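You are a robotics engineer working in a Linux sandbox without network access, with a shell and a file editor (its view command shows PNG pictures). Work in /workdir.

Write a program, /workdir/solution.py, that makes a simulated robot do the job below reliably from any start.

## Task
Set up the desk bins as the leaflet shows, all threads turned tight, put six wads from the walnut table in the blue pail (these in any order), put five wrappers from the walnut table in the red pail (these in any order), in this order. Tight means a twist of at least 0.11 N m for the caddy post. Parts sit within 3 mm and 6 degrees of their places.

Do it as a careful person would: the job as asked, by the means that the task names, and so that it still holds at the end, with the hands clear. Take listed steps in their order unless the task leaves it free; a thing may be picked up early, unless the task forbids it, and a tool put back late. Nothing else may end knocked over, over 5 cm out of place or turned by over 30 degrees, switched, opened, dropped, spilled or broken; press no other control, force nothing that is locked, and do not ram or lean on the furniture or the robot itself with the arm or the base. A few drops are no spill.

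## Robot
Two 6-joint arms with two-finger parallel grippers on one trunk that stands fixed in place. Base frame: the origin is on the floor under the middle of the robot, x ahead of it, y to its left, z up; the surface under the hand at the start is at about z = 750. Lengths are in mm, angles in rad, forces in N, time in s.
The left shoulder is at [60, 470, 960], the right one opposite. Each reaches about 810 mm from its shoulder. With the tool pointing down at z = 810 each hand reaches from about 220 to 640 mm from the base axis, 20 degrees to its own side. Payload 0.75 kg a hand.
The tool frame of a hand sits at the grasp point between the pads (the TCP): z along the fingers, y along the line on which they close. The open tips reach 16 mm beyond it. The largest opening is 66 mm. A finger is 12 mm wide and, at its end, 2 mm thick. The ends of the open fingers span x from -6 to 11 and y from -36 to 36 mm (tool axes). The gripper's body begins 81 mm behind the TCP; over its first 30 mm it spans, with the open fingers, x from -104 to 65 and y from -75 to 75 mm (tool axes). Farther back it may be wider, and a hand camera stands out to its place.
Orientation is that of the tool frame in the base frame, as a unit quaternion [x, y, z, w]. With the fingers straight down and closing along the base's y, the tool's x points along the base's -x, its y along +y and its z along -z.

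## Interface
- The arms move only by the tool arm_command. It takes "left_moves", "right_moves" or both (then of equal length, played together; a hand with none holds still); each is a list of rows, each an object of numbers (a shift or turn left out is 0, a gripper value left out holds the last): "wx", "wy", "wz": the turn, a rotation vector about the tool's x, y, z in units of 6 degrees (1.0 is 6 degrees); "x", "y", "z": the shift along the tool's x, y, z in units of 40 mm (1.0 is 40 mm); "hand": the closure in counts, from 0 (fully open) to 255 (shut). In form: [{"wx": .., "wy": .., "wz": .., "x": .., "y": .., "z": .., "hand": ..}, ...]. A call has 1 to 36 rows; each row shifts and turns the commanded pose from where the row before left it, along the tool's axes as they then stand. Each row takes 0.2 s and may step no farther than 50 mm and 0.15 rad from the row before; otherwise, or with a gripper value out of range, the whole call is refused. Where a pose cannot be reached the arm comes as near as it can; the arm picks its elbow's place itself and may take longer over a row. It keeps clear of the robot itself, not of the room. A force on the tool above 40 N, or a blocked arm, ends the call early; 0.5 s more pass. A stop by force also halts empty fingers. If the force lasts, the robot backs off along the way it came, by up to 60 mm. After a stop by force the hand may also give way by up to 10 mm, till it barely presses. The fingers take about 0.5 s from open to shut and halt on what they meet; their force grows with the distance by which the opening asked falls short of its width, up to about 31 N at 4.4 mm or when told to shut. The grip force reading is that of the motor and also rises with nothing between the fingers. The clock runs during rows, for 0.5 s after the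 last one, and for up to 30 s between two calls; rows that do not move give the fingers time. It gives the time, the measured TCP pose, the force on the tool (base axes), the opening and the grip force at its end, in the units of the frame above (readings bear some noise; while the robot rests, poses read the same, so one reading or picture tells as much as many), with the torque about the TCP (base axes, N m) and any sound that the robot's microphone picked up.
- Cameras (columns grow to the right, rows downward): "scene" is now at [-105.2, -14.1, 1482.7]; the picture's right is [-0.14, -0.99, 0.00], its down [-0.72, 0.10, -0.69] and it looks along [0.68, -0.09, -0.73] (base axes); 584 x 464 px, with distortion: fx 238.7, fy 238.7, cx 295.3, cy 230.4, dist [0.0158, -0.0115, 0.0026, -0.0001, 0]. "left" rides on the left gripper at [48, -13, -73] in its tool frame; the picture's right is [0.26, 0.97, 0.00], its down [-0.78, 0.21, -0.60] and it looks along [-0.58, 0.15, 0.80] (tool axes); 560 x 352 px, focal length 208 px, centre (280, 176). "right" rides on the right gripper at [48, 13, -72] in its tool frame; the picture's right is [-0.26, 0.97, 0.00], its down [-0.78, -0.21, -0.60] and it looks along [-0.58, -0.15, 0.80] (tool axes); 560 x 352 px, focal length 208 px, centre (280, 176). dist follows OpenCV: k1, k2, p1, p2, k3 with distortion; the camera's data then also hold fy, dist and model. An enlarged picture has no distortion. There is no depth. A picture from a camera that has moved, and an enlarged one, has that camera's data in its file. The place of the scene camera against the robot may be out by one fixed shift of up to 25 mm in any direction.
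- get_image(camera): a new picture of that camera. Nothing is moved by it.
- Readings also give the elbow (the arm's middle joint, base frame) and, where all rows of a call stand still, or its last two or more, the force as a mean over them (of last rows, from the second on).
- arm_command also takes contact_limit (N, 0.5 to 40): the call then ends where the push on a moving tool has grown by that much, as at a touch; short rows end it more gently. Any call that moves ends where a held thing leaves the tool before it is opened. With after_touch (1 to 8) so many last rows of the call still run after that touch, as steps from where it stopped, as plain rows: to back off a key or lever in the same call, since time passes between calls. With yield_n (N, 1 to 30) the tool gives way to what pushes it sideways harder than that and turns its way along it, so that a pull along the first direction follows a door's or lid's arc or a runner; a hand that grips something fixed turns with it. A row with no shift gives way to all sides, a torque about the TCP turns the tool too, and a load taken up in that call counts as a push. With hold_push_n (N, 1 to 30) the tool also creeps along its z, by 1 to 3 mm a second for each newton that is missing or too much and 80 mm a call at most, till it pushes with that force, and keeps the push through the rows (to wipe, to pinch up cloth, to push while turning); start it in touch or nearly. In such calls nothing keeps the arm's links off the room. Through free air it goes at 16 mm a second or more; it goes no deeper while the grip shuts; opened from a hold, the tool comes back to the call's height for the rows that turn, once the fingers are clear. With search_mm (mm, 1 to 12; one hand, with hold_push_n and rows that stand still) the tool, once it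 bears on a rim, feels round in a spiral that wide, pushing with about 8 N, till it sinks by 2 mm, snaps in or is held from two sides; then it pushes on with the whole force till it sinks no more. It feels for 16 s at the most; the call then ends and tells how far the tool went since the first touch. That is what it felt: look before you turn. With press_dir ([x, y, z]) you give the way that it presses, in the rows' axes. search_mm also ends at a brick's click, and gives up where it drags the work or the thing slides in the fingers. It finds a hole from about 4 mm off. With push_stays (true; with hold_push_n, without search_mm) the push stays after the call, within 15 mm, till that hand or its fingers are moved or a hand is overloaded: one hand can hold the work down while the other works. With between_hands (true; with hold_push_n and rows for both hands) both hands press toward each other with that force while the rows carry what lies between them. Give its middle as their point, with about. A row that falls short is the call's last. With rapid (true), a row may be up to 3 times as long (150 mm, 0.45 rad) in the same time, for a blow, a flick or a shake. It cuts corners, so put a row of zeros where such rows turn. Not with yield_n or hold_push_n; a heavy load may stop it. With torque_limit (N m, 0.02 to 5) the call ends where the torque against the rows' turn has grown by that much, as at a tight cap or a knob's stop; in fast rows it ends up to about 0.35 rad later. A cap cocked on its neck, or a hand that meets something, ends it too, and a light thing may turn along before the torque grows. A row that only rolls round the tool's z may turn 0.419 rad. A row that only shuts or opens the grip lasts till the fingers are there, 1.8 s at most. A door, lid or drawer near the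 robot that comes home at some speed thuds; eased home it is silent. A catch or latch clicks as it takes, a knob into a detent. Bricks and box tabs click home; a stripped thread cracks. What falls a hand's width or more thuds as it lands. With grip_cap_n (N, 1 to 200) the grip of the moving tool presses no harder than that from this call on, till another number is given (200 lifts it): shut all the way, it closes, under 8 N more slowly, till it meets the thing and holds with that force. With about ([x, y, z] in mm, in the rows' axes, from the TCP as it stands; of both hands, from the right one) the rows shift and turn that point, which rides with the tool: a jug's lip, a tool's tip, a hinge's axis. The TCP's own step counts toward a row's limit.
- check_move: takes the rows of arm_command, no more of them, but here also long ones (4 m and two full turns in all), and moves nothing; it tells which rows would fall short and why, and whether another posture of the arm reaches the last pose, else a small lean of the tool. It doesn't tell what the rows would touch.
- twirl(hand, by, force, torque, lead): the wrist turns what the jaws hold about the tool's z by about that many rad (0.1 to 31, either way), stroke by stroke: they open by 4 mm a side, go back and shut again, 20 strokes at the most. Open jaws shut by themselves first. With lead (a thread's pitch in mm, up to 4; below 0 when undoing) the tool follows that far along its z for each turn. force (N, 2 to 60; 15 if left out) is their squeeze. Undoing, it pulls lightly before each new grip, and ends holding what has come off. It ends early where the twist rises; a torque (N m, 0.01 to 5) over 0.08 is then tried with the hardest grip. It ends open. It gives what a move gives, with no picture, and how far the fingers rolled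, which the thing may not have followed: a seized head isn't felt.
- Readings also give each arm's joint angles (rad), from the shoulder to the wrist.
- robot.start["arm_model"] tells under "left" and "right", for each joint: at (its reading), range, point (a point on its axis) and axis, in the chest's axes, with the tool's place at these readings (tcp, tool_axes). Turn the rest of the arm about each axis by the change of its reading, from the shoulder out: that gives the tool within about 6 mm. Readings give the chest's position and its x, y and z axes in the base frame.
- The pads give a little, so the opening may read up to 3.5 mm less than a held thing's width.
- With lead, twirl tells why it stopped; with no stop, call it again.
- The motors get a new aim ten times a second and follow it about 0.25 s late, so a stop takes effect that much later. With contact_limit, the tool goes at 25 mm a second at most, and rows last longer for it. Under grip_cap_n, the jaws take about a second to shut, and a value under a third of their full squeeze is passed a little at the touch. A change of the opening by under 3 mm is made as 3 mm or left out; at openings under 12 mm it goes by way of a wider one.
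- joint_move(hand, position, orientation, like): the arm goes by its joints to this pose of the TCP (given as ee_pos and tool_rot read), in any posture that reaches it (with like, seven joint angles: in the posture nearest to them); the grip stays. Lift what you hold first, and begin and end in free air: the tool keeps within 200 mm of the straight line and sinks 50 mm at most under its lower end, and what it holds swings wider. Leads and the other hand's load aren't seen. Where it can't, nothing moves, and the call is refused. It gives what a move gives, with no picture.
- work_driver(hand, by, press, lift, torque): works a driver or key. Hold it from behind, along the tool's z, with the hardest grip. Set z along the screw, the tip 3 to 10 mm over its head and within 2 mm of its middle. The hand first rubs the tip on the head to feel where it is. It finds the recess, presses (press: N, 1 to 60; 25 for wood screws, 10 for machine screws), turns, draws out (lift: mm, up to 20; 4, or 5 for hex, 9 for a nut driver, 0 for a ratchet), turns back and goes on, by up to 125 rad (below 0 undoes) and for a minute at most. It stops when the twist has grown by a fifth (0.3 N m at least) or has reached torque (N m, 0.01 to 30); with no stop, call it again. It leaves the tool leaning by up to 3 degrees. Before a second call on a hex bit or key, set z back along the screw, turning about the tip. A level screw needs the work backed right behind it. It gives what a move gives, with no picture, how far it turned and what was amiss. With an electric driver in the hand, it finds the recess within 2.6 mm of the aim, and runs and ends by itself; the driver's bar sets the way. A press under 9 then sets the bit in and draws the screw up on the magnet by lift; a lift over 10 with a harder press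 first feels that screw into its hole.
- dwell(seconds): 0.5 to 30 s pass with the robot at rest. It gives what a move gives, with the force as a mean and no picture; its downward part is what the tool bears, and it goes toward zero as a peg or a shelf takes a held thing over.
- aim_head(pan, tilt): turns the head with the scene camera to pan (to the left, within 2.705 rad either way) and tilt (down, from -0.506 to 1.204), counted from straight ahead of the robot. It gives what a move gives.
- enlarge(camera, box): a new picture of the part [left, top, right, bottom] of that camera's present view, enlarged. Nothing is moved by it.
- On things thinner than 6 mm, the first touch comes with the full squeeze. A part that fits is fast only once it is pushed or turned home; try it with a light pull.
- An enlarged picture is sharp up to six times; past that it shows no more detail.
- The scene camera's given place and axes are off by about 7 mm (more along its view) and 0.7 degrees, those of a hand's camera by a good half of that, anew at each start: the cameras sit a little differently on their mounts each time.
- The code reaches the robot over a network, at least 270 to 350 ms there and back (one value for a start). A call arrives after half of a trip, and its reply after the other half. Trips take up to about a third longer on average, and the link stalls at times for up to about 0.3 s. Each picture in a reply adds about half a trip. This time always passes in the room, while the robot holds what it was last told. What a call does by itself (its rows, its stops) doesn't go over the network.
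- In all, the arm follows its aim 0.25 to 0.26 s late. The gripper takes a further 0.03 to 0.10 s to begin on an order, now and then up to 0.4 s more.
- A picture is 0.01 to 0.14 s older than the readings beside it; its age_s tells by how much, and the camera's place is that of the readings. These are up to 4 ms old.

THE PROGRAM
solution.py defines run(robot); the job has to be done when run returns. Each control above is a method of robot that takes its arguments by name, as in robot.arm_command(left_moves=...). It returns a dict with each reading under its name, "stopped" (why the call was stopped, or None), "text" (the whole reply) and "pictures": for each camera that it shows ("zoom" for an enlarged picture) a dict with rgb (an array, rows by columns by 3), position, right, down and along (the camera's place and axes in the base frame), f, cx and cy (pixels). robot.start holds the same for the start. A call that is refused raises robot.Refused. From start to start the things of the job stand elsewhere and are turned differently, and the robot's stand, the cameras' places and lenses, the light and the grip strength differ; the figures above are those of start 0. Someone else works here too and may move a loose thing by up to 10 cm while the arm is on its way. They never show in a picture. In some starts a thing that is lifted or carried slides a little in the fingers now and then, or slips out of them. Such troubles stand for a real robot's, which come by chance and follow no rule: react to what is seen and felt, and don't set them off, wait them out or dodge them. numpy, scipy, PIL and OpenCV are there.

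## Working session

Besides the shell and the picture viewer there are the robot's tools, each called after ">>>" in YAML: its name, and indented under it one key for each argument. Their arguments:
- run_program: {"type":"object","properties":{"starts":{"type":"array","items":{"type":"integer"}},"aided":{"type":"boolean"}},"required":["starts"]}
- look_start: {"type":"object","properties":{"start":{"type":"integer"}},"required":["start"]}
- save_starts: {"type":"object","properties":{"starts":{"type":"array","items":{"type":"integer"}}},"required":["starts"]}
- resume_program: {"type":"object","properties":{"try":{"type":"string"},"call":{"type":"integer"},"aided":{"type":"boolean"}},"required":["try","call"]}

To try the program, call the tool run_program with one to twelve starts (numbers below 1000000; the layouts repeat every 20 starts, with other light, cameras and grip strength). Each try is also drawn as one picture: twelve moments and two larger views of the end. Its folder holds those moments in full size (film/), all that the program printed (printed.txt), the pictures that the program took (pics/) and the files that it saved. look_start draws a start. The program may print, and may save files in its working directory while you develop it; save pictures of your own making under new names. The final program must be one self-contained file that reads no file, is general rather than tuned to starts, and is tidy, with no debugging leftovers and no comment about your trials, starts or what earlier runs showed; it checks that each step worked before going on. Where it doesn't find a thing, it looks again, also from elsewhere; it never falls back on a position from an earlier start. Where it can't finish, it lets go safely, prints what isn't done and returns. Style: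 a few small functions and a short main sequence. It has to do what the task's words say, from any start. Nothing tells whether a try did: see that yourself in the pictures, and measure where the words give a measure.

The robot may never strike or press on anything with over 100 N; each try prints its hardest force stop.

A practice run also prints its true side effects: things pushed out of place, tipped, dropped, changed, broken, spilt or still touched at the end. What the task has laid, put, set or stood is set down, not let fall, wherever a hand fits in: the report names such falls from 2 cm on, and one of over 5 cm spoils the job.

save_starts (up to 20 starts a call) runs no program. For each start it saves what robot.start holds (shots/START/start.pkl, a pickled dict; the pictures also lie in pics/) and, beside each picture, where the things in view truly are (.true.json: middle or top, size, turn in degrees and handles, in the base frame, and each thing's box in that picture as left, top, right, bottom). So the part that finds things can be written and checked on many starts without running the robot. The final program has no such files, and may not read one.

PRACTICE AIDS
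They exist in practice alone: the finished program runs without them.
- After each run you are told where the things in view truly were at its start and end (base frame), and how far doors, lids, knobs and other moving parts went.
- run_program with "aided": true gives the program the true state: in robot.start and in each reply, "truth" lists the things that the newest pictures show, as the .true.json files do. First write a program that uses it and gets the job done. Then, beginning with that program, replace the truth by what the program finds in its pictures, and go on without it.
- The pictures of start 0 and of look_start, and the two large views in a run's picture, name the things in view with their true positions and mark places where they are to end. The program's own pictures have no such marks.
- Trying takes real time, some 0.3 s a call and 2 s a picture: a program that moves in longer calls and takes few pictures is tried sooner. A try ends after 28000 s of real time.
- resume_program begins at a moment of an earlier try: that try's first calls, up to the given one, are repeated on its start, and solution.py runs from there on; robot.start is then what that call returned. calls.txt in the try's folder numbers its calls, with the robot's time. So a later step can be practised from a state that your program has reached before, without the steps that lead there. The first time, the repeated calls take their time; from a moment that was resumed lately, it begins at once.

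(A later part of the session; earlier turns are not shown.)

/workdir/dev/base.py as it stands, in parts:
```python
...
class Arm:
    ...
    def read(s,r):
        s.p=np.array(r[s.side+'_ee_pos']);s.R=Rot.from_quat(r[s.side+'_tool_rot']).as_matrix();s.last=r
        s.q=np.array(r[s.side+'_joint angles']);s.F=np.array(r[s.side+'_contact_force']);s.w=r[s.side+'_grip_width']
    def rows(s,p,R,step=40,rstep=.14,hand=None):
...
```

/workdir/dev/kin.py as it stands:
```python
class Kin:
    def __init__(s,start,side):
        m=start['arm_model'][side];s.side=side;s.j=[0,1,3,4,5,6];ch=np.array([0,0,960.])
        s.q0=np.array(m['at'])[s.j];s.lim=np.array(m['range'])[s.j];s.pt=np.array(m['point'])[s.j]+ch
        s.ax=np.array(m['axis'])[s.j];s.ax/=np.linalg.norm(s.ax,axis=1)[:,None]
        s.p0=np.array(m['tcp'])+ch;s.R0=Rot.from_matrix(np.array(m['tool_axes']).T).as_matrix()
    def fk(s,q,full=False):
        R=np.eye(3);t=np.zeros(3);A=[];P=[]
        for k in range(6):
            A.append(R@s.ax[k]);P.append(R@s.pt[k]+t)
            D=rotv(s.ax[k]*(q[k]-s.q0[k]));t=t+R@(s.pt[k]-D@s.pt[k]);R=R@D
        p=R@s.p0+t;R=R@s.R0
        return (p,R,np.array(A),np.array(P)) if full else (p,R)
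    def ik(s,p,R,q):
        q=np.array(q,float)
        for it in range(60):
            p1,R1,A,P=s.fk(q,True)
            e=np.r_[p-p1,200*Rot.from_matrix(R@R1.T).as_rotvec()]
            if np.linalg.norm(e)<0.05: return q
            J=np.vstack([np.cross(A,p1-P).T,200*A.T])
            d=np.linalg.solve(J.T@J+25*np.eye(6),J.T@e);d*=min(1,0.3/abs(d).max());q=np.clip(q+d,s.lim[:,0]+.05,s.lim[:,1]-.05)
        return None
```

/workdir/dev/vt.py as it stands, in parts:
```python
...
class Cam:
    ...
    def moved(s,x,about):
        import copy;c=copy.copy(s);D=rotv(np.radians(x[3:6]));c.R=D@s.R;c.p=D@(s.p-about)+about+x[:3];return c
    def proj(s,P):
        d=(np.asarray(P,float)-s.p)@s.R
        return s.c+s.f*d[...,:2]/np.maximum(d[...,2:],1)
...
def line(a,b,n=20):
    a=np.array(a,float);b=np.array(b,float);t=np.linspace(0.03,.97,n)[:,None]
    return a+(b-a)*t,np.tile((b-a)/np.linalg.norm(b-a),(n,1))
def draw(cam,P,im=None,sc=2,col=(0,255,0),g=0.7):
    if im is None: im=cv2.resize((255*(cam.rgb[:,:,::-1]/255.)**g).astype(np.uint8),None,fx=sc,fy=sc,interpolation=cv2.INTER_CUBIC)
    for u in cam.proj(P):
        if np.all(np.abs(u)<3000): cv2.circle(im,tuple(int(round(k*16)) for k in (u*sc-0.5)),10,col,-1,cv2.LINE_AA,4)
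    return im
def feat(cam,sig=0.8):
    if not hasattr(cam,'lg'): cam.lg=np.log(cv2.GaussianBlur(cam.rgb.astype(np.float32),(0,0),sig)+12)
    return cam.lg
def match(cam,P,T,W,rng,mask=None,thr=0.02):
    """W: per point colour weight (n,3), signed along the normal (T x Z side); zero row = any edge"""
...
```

View /tmp/m.png

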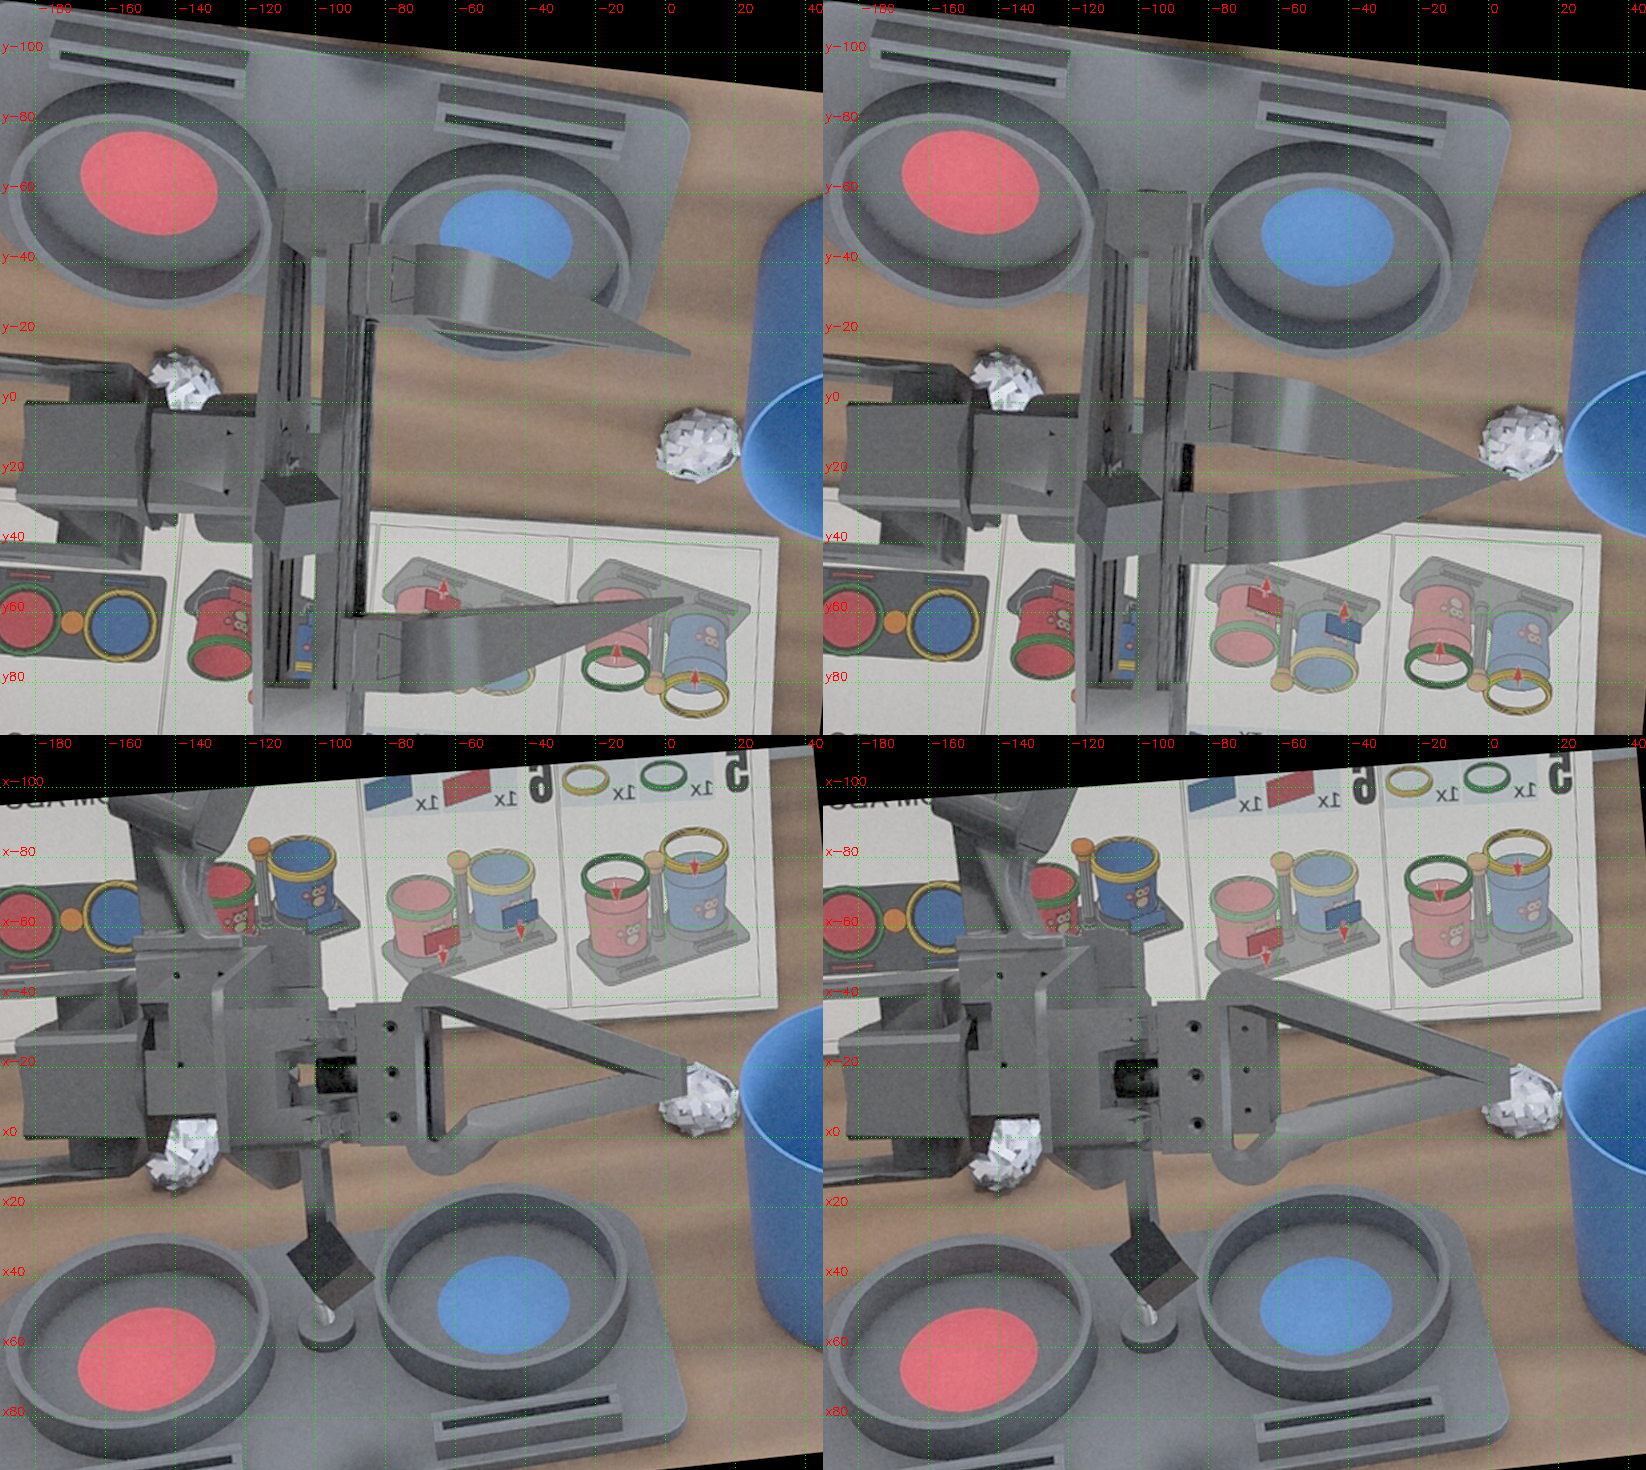

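```bash
cd /workdir; cat > /tmp/a.py <<'E'
import sys;sys.path.insert(0,'/workdir/dev')
from vt import *
exec(open('/workdir/dev/kin.py').read())
np.set_printoptions(suppress=True,linewidth=200,precision=2)
for run in('005_start13','005_start9'):
  D=pickle.load(open(f'/workdir/dev/cal_{run}.pkl','rb'))
  for side in('right','left'):
    K=Kin(D['start'],side);rows=[r for r in D['rows'] if r['side']==side]
    E=[];C=[];Q=[];F=[];prev=None;S=[]
    for r in rows[:34]:
        q=r['q'][K.j];p,R=K.fk(q);pr=np.array(r['read'][side+'_ee_pos']);Rr=Rot.from_quat(r['read'][side+'_tool_rot']).as_matrix()
        E.append(np.r_[pr-p,np.degrees(Rot.from_matrix(Rr@R.T).as_rotvec())]);C.append(Rr.T@(r['gp']-pr))
        qc=K.ik(r['cp'],r['cR'],q)
        if qc is None: continue
        Q.append(np.degrees(q-qc));S.append(np.degrees(q-prev) if prev is not None else q*0);prev=q
    print(run,side,'fk',np.mean(E,0),np.std(E,0),'cam',np.mean(C,0),np.std(C,0))
    Q=np.array(Q);S=np.array(S)
    for j in range(6): print('   j',j,'up',Q[S[:,j]>3,j].mean().round(2),Q[S[:,j]>3,j].std().round(2),'down',Q[S[:,j]<-3,j].mean().round(2),Q[S[:,j]<-3,j].std().round(2))
m=D['start']['arm_model']['left'];print(m)
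E
python3 /tmp/a.py 2>/dev/null
```

```text
005_start13 right fk [ 0.02 -0.06 -0.03 -0.01 -0.01 -0.  ] [0.26 0.26 0.3  0.06 0.07 0.06] cam [ 48.16  12.5  -73.09] [0.51 0.57 0.26]
   j 0 up -0.16 0.13 down -0.11 0.22
   j 1 up -0.25 0.2 down 1.02 0.37
   j 2 up -0.38 0.43 down 0.3 0.44
   j 3 up 0.22 0.24 down 0.34 0.2
   j 4 up 0.06 0.3 down 0.16 0.42
   j 5 up -0.46 0.26 down -0.27 0.27
005_start13 left fk [-0.06 -0.02 -0.02 -0.    0.01  0.01] [0.3  0.24 0.41 0.06 0.08 0.05] cam [ 47.91 -12.68 -72.13] [0.76 0.78 0.2 ]
   j 0 up -0.11 0.11 down -0.04 0.14
   j 1 up -0.2 0.32 down 0.93 0.38
   j 2 up -0.33 0.27 down -0.17 0.67
   j 3 up -0.01 0.17 down 0.11 0.27
   j 4 up 0.31 0.44 down 0.32 0.29
   j 5 up -0.16 0.19 down 0.27 0.22
005_start9 right fk [ 0.06 -0.04 -0.04 -0.   -0.01 -0.02] [0.27 0.3  0.43 0.08 0.08 0.07] cam [ 48.11  12.97 -72.99] [0.57 0.45 0.19]
   j 0 up -0.01 0.1 down 0.03 0.12
   j 1 up -0.13 0.19 down 0.91 0.3
   j 2 up -0.33 0.14 down 0.3 0.32
   j 3 up 0.22 0.29 down 0.05 0.45
   j 4 up 0.05 0.26 down 0.37 0.19
   j 5 up -0.5 0.38 down -0.35 0.26
005_start9 left fk [ 0.15  0.05  0.11 -0.01 -0.01 -0.01] [0.28 0.27 0.42 0.07 0.08 0.06] cam [ 48.34 -12.43 -72.36] [0.74 0.59 0.17]
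   j 0 up -0.02 0.12 down -0.07 0.16
   j 1 up -0.87 0.23 down 0.25 0.32
   j 2 up 0.45 0.35 down 0.96 0.37
   j 3 up 0.31 0.31 down 0.03 0.28
   j 4 up -0.51 0.25 down -0.33 0.28
   j 5 up -0.14 0.14 down 0.3 0.31
{'at': [0.99239, 0.74124, 0.0, 0.57439, -0.00087, 1.84464, 0.98663], 'range': [[-3.05433, 3.05433], [-1.81514, 1.22173], [0.0, 0.0], [0.03491, 3.10669], [-3.05433, 3.05433], [-1.8326, 2.19911], [-3.05433, 3.05433]], 'point': [[60.0, 470.0, -48.1], [60.0, 470.0, 0.0], [60.0, 470.0, 0.0], [194.7, 263.6, 181.1], [300.5, 101.5, 231.5], [353.4, 20.5, 256.8], [352.4, 22.2, 152.1]], 'axis': [[0.0, 0.0, -1.0], [0.8374, 0.5466, 0.0], [0.0, 0.0, 0.0], [0.8374, 0.5466, 0.0], [-0.529, 0.8103, -0.2524], [0.8372, 0.5468, 0.0008], [0.0095, -0.0161, 0.9998]], 'slides': [False, False, False, False, False, False, False], 'tcp': [351.6, 23.7, 57.1], 'tool_axes': [[-1.0, 0.0047, 0.0088], [0.0049, 0.9999, 0.0161], [-0.0087, 0.0161, -0.9998]]}
```

```bash
cd /workdir; cat > dev/fitfinger.py <<'E'
import sys;sys.path.insert(0,'/workdir/dev')
from vt import *
np.set_printoptions(suppress=True,linewidth=200,precision=2)
def nominal(pic,side):
    sg=1 if side=='right' else -1
    c=Cam(pic);c.p=np.array([48.1,12.7*sg,-72.7])
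    c.R=Rot.from_matrix(np.array([[-.256*sg,.9666,0],[-.7755,-.2054*sg,-.597],[-.5772,-.1528*sg,.8022]]).T).as_matrix();return c
g0=np.array([8.5,1.2,17,16.5, 8.0,0,-3.5,0, -3.5,0,-16,3.])
def model(g,w,nn=(10,5,10)):
    Ps=[];Ts=[];Ws=[]
    for sg in(1,-1):
        pt=lambda x,y,z:np.array([x,sg*(w/2+y),z])
        A0,A1=pt(g[0],g[1],16),pt(g[2],g[3],-20);B0,B1=pt(g[4],g[5],16),pt(g[6],g[7],16);C0,C1=pt(g[8],g[9],16),pt(g[10],g[11],-20)
        for (a,b),n in zip(((A0+(A1-A0)*.75,A0+(A1-A0)*.05),(B0+(B1-B0)*.12,B0+(B1-B0)*.88),(C0+(C1-C0)*.05,C1)),nn):
            P,T=line(a,b,n);Ps.append(P);Ts.append(T*sg)
    P=np.vstack(Ps);return P,np.vstack(Ts),np.zeros((len(P),3))
if __name__=='__main__':
    G=[]
    for run in('005_start13','005_start9'):
        L=pickle.load(open(f'/workdir/runs/{run}/log.pkl','rb'))['log']
        for side in('right','left'):
            G.append([(nominal(e['pic'],side),e['read'][side+'_grip_width']) for e in L if e['tag'].startswith('finger') and e['cam']==side and e['read'][side+'_grip_width']>30])
    for s in range(20):
        d=pickle.load(open(f'/workdir/shots/{s}/start.pkl','rb'))
        for side in('right','left'): G.append([(nominal(d['pictures'][side],side),66)])
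    X=[];o=np.zeros(3)
    for V in G:
        c,w=V[0];lg=feat(c,1.0);P,T,W=model(g0,w)
        best=[]
        grid=np.stack(np.meshgrid(*[np.arange(-9,9.1,1)]*3),-1).reshape(-1,1,3)
        u=c.proj(P-grid);t=c.proj(P+T-grid)-u;t/=np.linalg.norm(t,axis=-1,keepdims=True);n=np.stack([-t[...,1],t[...,0]],-1)
        f=lambda u:cv2.remap(lg,(u[...,0]-.5).astype(np.float32),(u[...,1]-.5).astype(np.float32),cv2.INTER_LINEAR)
        sc=np.minimum(np.linalg.norm(f(u+2*n)-f(u-2*n),axis=-1),0.6).mean(1)
        X.append(np.r_[grid[sc.argmax(),0],0,0,0])
    X=np.array(X);g=g0.copy()
    mv=lambda c,x:c.moved(x,c.p)
    for it,rng in enumerate((4,3,2,2,1.5)):
        M=[[match(mv(c,x),*model(g,w),rng*c.f/208*(1 if c.f<300 else .7),None,0.03) for c,w in V if feat(c) is not None] for V,x in zip(G,X)]
        def one(g,x,V,MM): return np.r_[np.concatenate([((mv(c,x).proj(model(g,w)[0])-q)*n).sum(1)[ok] for (c,w),(q,n,ok,b) in zip(V,MM)]),x*[.1,.1,.1,1.2,1.2,1.2]]
        def res(v): return np.concatenate([one(v[:12],x,V,MM) for x,V,MM in zip(v[12:].reshape(-1,6),G,M)]+[(v[:12]-g0)*0.3*np.array([1,1,1,1,1,8,1,8,1,8,1,1])])
        lens=[len(one(g,x,V,MM)) for x,V,MM in zip(X,G,M)];S=np.zeros((sum(lens)+12,12+6*len(G)),bool);S[:,:12]=True;k=0
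        for i,l in enumerate(lens): S[k:k+l,12+6*i:18+6*i]=True;k+=l
        r=least_squares(res,np.r_[g,X.ravel()],jac_sparsity=S,loss='soft_l1',f_scale=.4,max_nfev=12,x_scale='jac');g=r.x[:12];X=r.x[12:].reshape(-1,6)
        print(g,np.median(abs(r.fun)),X.mean(0),X.std(0))
    print(X[:4])
    cv2.imwrite('/tmp/m.png',np.vstack([np.hstack([draw(mv(G[k][j][0],X[k]),model(g,G[k][j][1])[0],sc=1) for j in(1,3,5)]) for k in(0,1)]))
E
python3 dev/fitfinger.py
```

```text
[  8.35   2.12  15.84  16.95   7.57  -0.72  -3.8   -0.15  -2.16  -0.06 -14.62   3.26] 0.205689533467453 [-1.45 -0.57  2.42  0.02  0.03 -0.01] [3.46 2.53 3.84 0.14 0.08 0.17]
[  8.27   2.15  15.46  17.84   7.51  -0.11  -4.16   0.22  -1.33  -0.08 -14.18   3.46] 0.14792197582526637 [-0.94 -0.78  0.81 -0.08  0.02 -0.08] [3.45 2.41 3.84 0.18 0.17 0.27]
[  8.36   2.09  15.62  17.66   8.06  -0.07  -3.41   0.11  -1.19  -0.11 -13.98   3.41] 0.12491120130791072 [-0.83 -0.78  0.82 -0.08  0.   -0.08] [3.44 2.45 3.85 0.2  0.17 0.26]
[  8.48   2.07  15.7   17.67   7.97  -0.06  -3.49   0.06  -1.14  -0.1  -13.92   3.4 ] 0.13039671965087102 [-0.77 -0.78  0.87 -0.09  0.02 -0.08] [3.43 2.42 3.85 0.2  0.17 0.27]
[  8.48   1.99  15.7   17.63   7.97  -0.05  -3.39   0.07  -1.14  -0.11 -13.92   3.41] 0.11106655690016026 [-0.77 -0.75  0.86 -0.07  0.01 -0.07] [3.44 2.44 3.85 0.19 0.16 0.26]
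[[-4.65 -3.97  1.26  0.03 -0.21 -0.01]
 [-4.97  1.81  3.96 -0.13 -0.18 -0.27]
 [-6.64 -1.21  4.72 -0.21 -0.19 -0.14]
 [ 0.7  -4.15  2.09 -0.13  0.22  0.23]]
```

View /tmp/m.png

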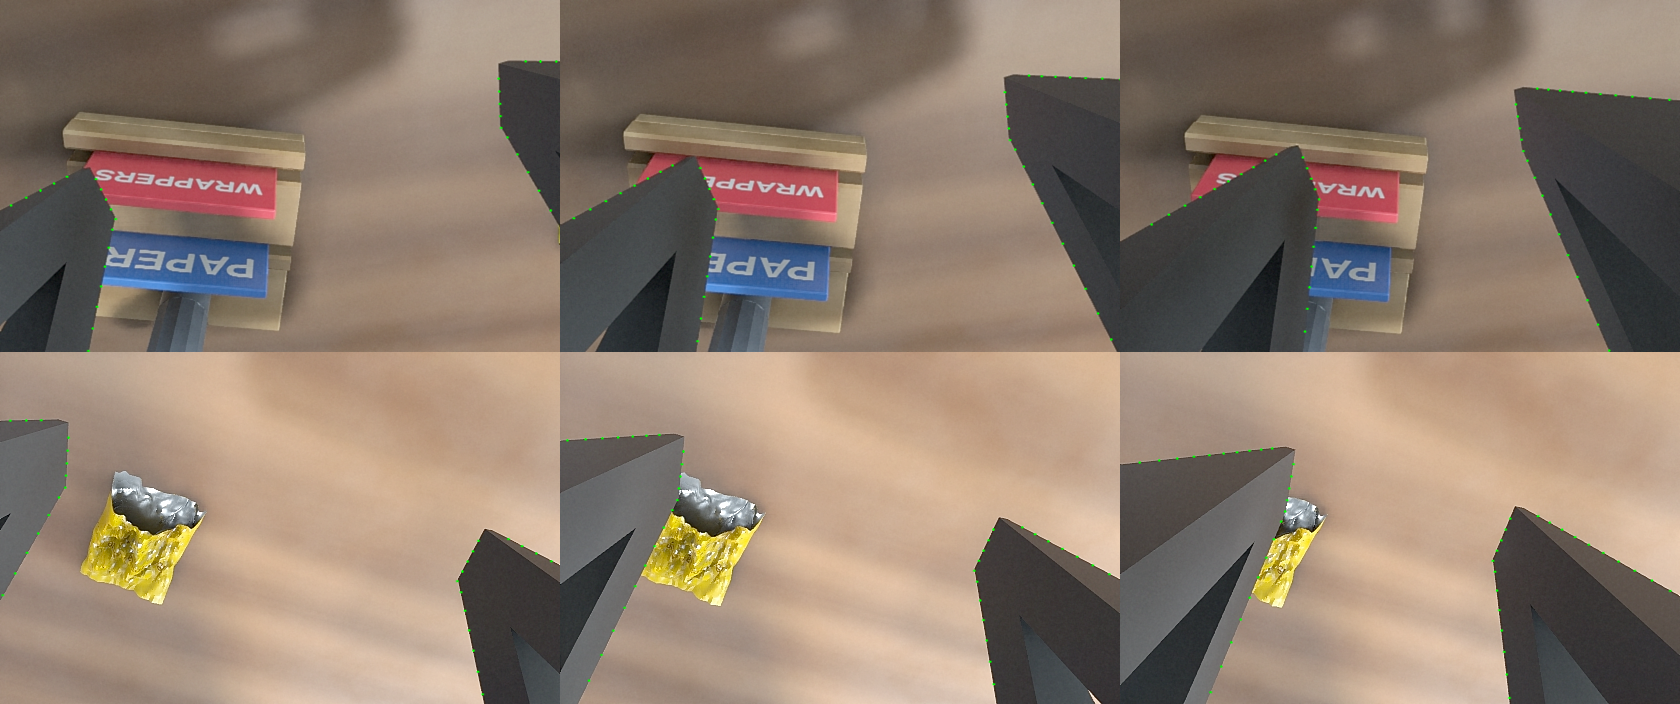

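```bash
cd /workdir; ls; ls dev runs; cat dev/base.py; cat dev/kin.py; cat dev/vt.py
```

```text
dev
pics
runs
shots
solution.py
start0
dev:
an1.py
an2.py
base.py
cal_005_start13.pkl
cal_005_start9.pkl
e1.py
e2.py
e3.py
e4.py
fitcaddy.py
fitfinger.py
kin.py
mont.py
vt.py

runs:
001_start0
003_start0
004_start0
005_start13
005_start9
006_start13
import numpy as np, pickle, time, cv2
from scipy.spatial.transform import Rotation as Rot
LOG=[]
def unit(v): v=np.asarray(v,float);return v/np.linalg.norm(v)
def rotv(v): return Rot.from_rotvec(np.asarray(v,float)).as_matrix()
def down(yaw=0,lean=0,leandir=0):
    """tool down, yawed; fingers leaning out toward azimuth leandir"""
    R=Rot.from_euler('z',yaw,degrees=True).as_matrix()@np.diag([-1.,1,-1])
    a=np.radians(leandir)
    return rotv(np.array([np.sin(a),-np.cos(a),0])*np.radians(lean))@R
SH={'left':np.array([60,470,960.]),'right':np.array([60,-470,960.])}
def wristd(side,p,R): return np.linalg.norm(np.asarray(p)-200*R[:,2]-SH[side])
def azim(side,p): d=np.asarray(p)[:2]-SH[side][:2];return np.degrees(np.arctan2(d[1],d[0]))
class Arm:
    def __init__(s,robot,side):
        s.robot=robot;s.side=side;s.read(robot.start);s.cp=s.p.copy();s.cR=s.R.copy()
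    def read(s,r):
        s.p=np.array(r[s.side+'_ee_pos']);s.R=Rot.from_quat(r[s.side+'_tool_rot']).as_matrix();s.last=r
        s.q=np.array(r[s.side+'_joint angles']);s.F=np.array(r[s.side+'_contact_force']);s.w=r[s.side+'_grip_width']
    def rows(s,p,R,step=40,rstep=.14,hand=None):
        rv=Rot.from_matrix(s.cR.T@R).as_rotvec()
        n=int(max(1,np.ceil(np.linalg.norm(p-s.cp)/step),np.ceil(np.linalg.norm(rv)/rstep)))
        out=[];d=(p-s.cp)/n;Rk=s.cR.copy()
        for k in range(n):
            t=Rk.T@d/40;w=np.degrees(rv/n)/6
            row=dict(x=t[0],y=t[1],z=t[2],wx=w[0],wy=w[1],wz=w[2])
            if hand is not None: row['hand']=hand
            out.append({k:float(v) for k,v in row.items()});Rk=Rk@rotv(rv/n)
        return out
    def send(s,rows,**kw):
        r=s.robot.arm_command(**{s.side+'_moves':rows},**kw);s.read(r);return r
    def go(s,p,R=None,hand=None,step=40,quiet=False,**kw):
        p=np.array(p,float);R=s.cR if R is None else R
        rows=s.rows(p,R,hand=hand,step=step)
        r=s.send(rows,**kw)
        s.cp=p;s.cR=R
        odd=[l for l in r['text'].split('\n') if not l.startswith(('time_s','left_','right_','chest','head','left joints','right joints'))]
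        if not quiet or odd or r['stopped']: print(s.side,len(rows),'cmd',p.round(1),'err',(s.p-p).round(1),'rot',np.degrees(Rot.from_matrix(s.R@R.T).as_rotvec()).round(1),r['stopped'],'F',s.F,'w',s.w,'t',r['time_s'],odd)
        if r['stopped'] or any('reach' in l for l in odd): s.cp=s.p.copy();s.cR=s.R.copy()
        return r
    def grip(s,hand,**kw):
        r=s.send([dict(hand=hand)],**kw);print(s.side,'grip',hand,s.w,r[s.side+'_grasp_force'],r['stopped']);return r
    def pic(s,box=None,tag=''):
        r=s.robot.get_image(camera=s.side) if box is None else s.robot.enlarge(camera=s.side,box=[float(b) for b in box])
        p=list(r['pictures'].values())[0]
        LOG.append(dict(cam=s.side,tag=tag,box=box,pic=p,read={k:v for k,v in s.last.items() if k not in('pictures','text')},cp=s.cp.copy(),cR=s.cR.copy(),truth=r.get('truth')))
        return p
def scene(robot,box=None,tag='',arm=None):
    r=robot.get_image(camera='scene') if box is None else robot.enlarge(camera='scene',box=[float(b) for b in box])
    p=list(r['pictures'].values())[0]
    LOG.append(dict(cam='scene',tag=tag,box=box,pic=p,truth=r.get('truth'),read=None if arm is None else {k:v for k,v in arm.last.items() if k not in('pictures','text')}))
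    return p
def proj(pic,P):
    d=np.asarray(P,float)-pic['position'];z=d@pic['along']
    return np.stack([pic['cx']+pic['f']*(d@pic['right'])/z,pic['cy']+pic['f']*(d@pic['down'])/z],-1)
def boxat(pic,P,w):
    u,v=proj(pic,P);H,W=pic['rgb'].shape[:2];h=w*H/W
    u=np.clip(u,w/2,W-w/2);v=np.clip(v,h/2,H-h/2)
    return [u-w/2,v-h/2,u+w/2,v+h/2]
def save(robot):
    pickle.dump(dict(log=LOG,start=robot.start),open('log.pkl','wb'))
def truth(robot,name):
    return [t for t in robot.start['truth'] if t['name']==name and 'centre' in t][0]
CAMP={'left':np.array([48,-13,-73.]),'right':np.array([48,13,-72.])}
def lookpose(side,target,dist,yaw,lean,leandir=None,pitch=20):
    """tool pose with the target at dist from the camera, pitch degrees off the tool axis toward the fingers"""
    R=down(yaw,lean,yaw if leandir is None else leandir)
    c=CAMP[side];h=-unit([c[0],c[1],0])
    d=h*np.sin(np.radians(pitch))+np.array([0,0,1])*np.cos(np.radians(pitch))
    return np.asarray(target,float)-R@(c+d*dist),R
class Kin:
    def __init__(s,start,side):
        m=start['arm_model'][side];s.side=side;s.j=[0,1,3,4,5,6];ch=np.array([0,0,960.])
        s.q0=np.array(m['at'])[s.j];s.lim=np.array(m['range'])[s.j];s.pt=np.array(m['point'])[s.j]+ch
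        s.ax=np.array(m['axis'])[s.j];s.ax/=np.linalg.norm(s.ax,axis=1)[:,None]
        s.p0=np.array(m['tcp'])+ch;s.R0=Rot.from_matrix(np.array(m['tool_axes']).T).as_matrix()
    def fk(s,q,full=False):
        R=np.eye(3);t=np.zeros(3);A=[];P=[]
        for k in range(6):
            A.append(R@s.ax[k]);P.append(R@s.pt[k]+t)
            D=rotv(s.ax[k]*(q[k]-s.q0[k]));t=t+R@(s.pt[k]-D@s.pt[k]);R=R@D
        p=R@s.p0+t;R=R@s.R0
        return (p,R,np.array(A),np.array(P)) if full else (p,R)
    def ik(s,p,R,q):
        q=np.array(q,float)
        for it in range(60):
            p1,R1,A,P=s.fk(q,True)
            e=np.r_[p-p1,200*Rot.from_matrix(R@R1.T).as_rotvec()]
            if np.linalg.norm(e)<0.05: return q
            J=np.vstack([np.cross(A,p1-P).T,200*A.T])
            d=np.linalg.solve(J.T@J+25*np.eye(6),J.T@e);d*=min(1,0.3/abs(d).max());q=np.clip(q+d,s.lim[:,0]+.05,s.lim[:,1]-.05)
        return None
import numpy as np,cv2,pickle
from scipy.spatial.transform import Rotation as Rot
from scipy.optimize import least_squares
from scipy.ndimage import map_coordinates,gaussian_filter
def rotv(v): return Rot.from_rotvec(np.asarray(v,float)).as_matrix()
def rz(a): return Rot.from_euler('z',a,degrees=True).as_matrix()
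class Cam:
    def __init__(s,pic):
        s.rgb=pic['rgb'];s.p=np.array(pic['position'],float)
        s.R=Rot.from_matrix(np.stack([pic['right'],pic['down'],pic['along']],1)).as_matrix()
        s.f=pic['f'];s.c=np.array([pic['cx'],pic['cy']])
    def moved(s,x,about):
        import copy;c=copy.copy(s);D=rotv(np.radians(x[3:6]));c.R=D@s.R;c.p=D@(s.p-about)+about+x[:3];return c
    def proj(s,P):
        d=(np.asarray(P,float)-s.p)@s.R
        return s.c+s.f*d[...,:2]/np.maximum(d[...,2:],1)
    def ray(s,uv):
        uv=(np.asarray(uv,float)-s.c)/s.f
        return np.concatenate([uv,np.ones(uv.shape[:-1]+(1,))],-1)@s.R.T
    def hit(s,uv,z):
        d=s.ray(uv);return s.p+d*((z-s.p[2])/d[...,2:])
def circ(c,r,z,n=60,a0=0,a1=360):
    a=np.radians(np.linspace(a0,a1,n,endpoint=False))
    P=np.stack([c[0]+r*np.cos(a),c[1]+r*np.sin(a),z+0*a],1);T=np.stack([-np.sin(a),np.cos(a),0*a],1);return P,T
def line(a,b,n=20):
    a=np.array(a,float);b=np.array(b,float);t=np.linspace(0.03,.97,n)[:,None]
    return a+(b-a)*t,np.tile((b-a)/np.linalg.norm(b-a),(n,1))
def draw(cam,P,im=None,sc=2,col=(0,255,0),g=0.7):
    if im is None: im=cv2.resize((255*(cam.rgb[:,:,::-1]/255.)**g).astype(np.uint8),None,fx=sc,fy=sc,interpolation=cv2.INTER_CUBIC)
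    for u in cam.proj(P):
        if np.all(np.abs(u)<3000): cv2.circle(im,tuple(int(round(k*16)) for k in (u*sc-0.5)),10,col,-1,cv2.LINE_AA,4)
    return im
def feat(cam,sig=0.8):
    if not hasattr(cam,'lg'): cam.lg=np.log(cv2.GaussianBlur(cam.rgb.astype(np.float32),(0,0),sig)+12)
    return cam.lg
def match(cam,P,T,W,rng,mask=None,thr=0.02):
    """W: per point colour weight (n,3), signed along the normal (T x Z side); zero row = any edge"""
    lg=feat(cam);u=cam.proj(P);t=cam.proj(P+0.2*T)-u;t/=np.linalg.norm(t,axis=1,keepdims=True)+1e-9
    n=np.stack([-t[:,1],t[:,0]],1)
    s=np.arange(-rng-1,rng+1.01,0.5)
    prof=0
    for k in(-1.5,0,1.5):
        g=(u[:,None]+n[:,None]*s[None,:,None]+k*t[:,None]-0.5).astype(np.float32)
        prof=prof+cv2.remap(lg,g[...,0],g[...,1],cv2.INTER_LINEAR,borderMode=cv2.BORDER_REPLICATE)/3
    d=prof[:,2:]-prof[:,:-2];s=s[1:-1]
    anyw=np.abs(W).sum(1)==0
    sc=np.where(anyw[:,None],np.linalg.norm(d,axis=2)/1.7,(d*W[:,None]).sum(2))
    k=np.argmax((sc*np.exp(-0.5*(s/rng)**2))[:,1:-1],1)+1;i=np.arange(len(k))
    a,b,c=sc[i,k-1],sc[i,k],sc[i,k+1]
    off=s[k]+0.5*np.clip(0.5*(a-c)/np.minimum(a-2*b+c,-1e-9),-1,1)
    H,Wd=lg.shape[:2];q=u+n*off[:,None]
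    ok=(b>thr)&(b>=a)&(b>=c)&(q[:,0]>3)&(q[:,0]<Wd-3)&(q[:,1]>3)&(q[:,1]<H-3)&(((P-cam.p)@cam.R[:,2])>20)
    if mask is not None:
        qi=np.clip(q.astype(int),0,[Wd-1,H-1]);ok&=~mask[qi[:,1],qi[:,0]]
    return q,n,ok,b
```

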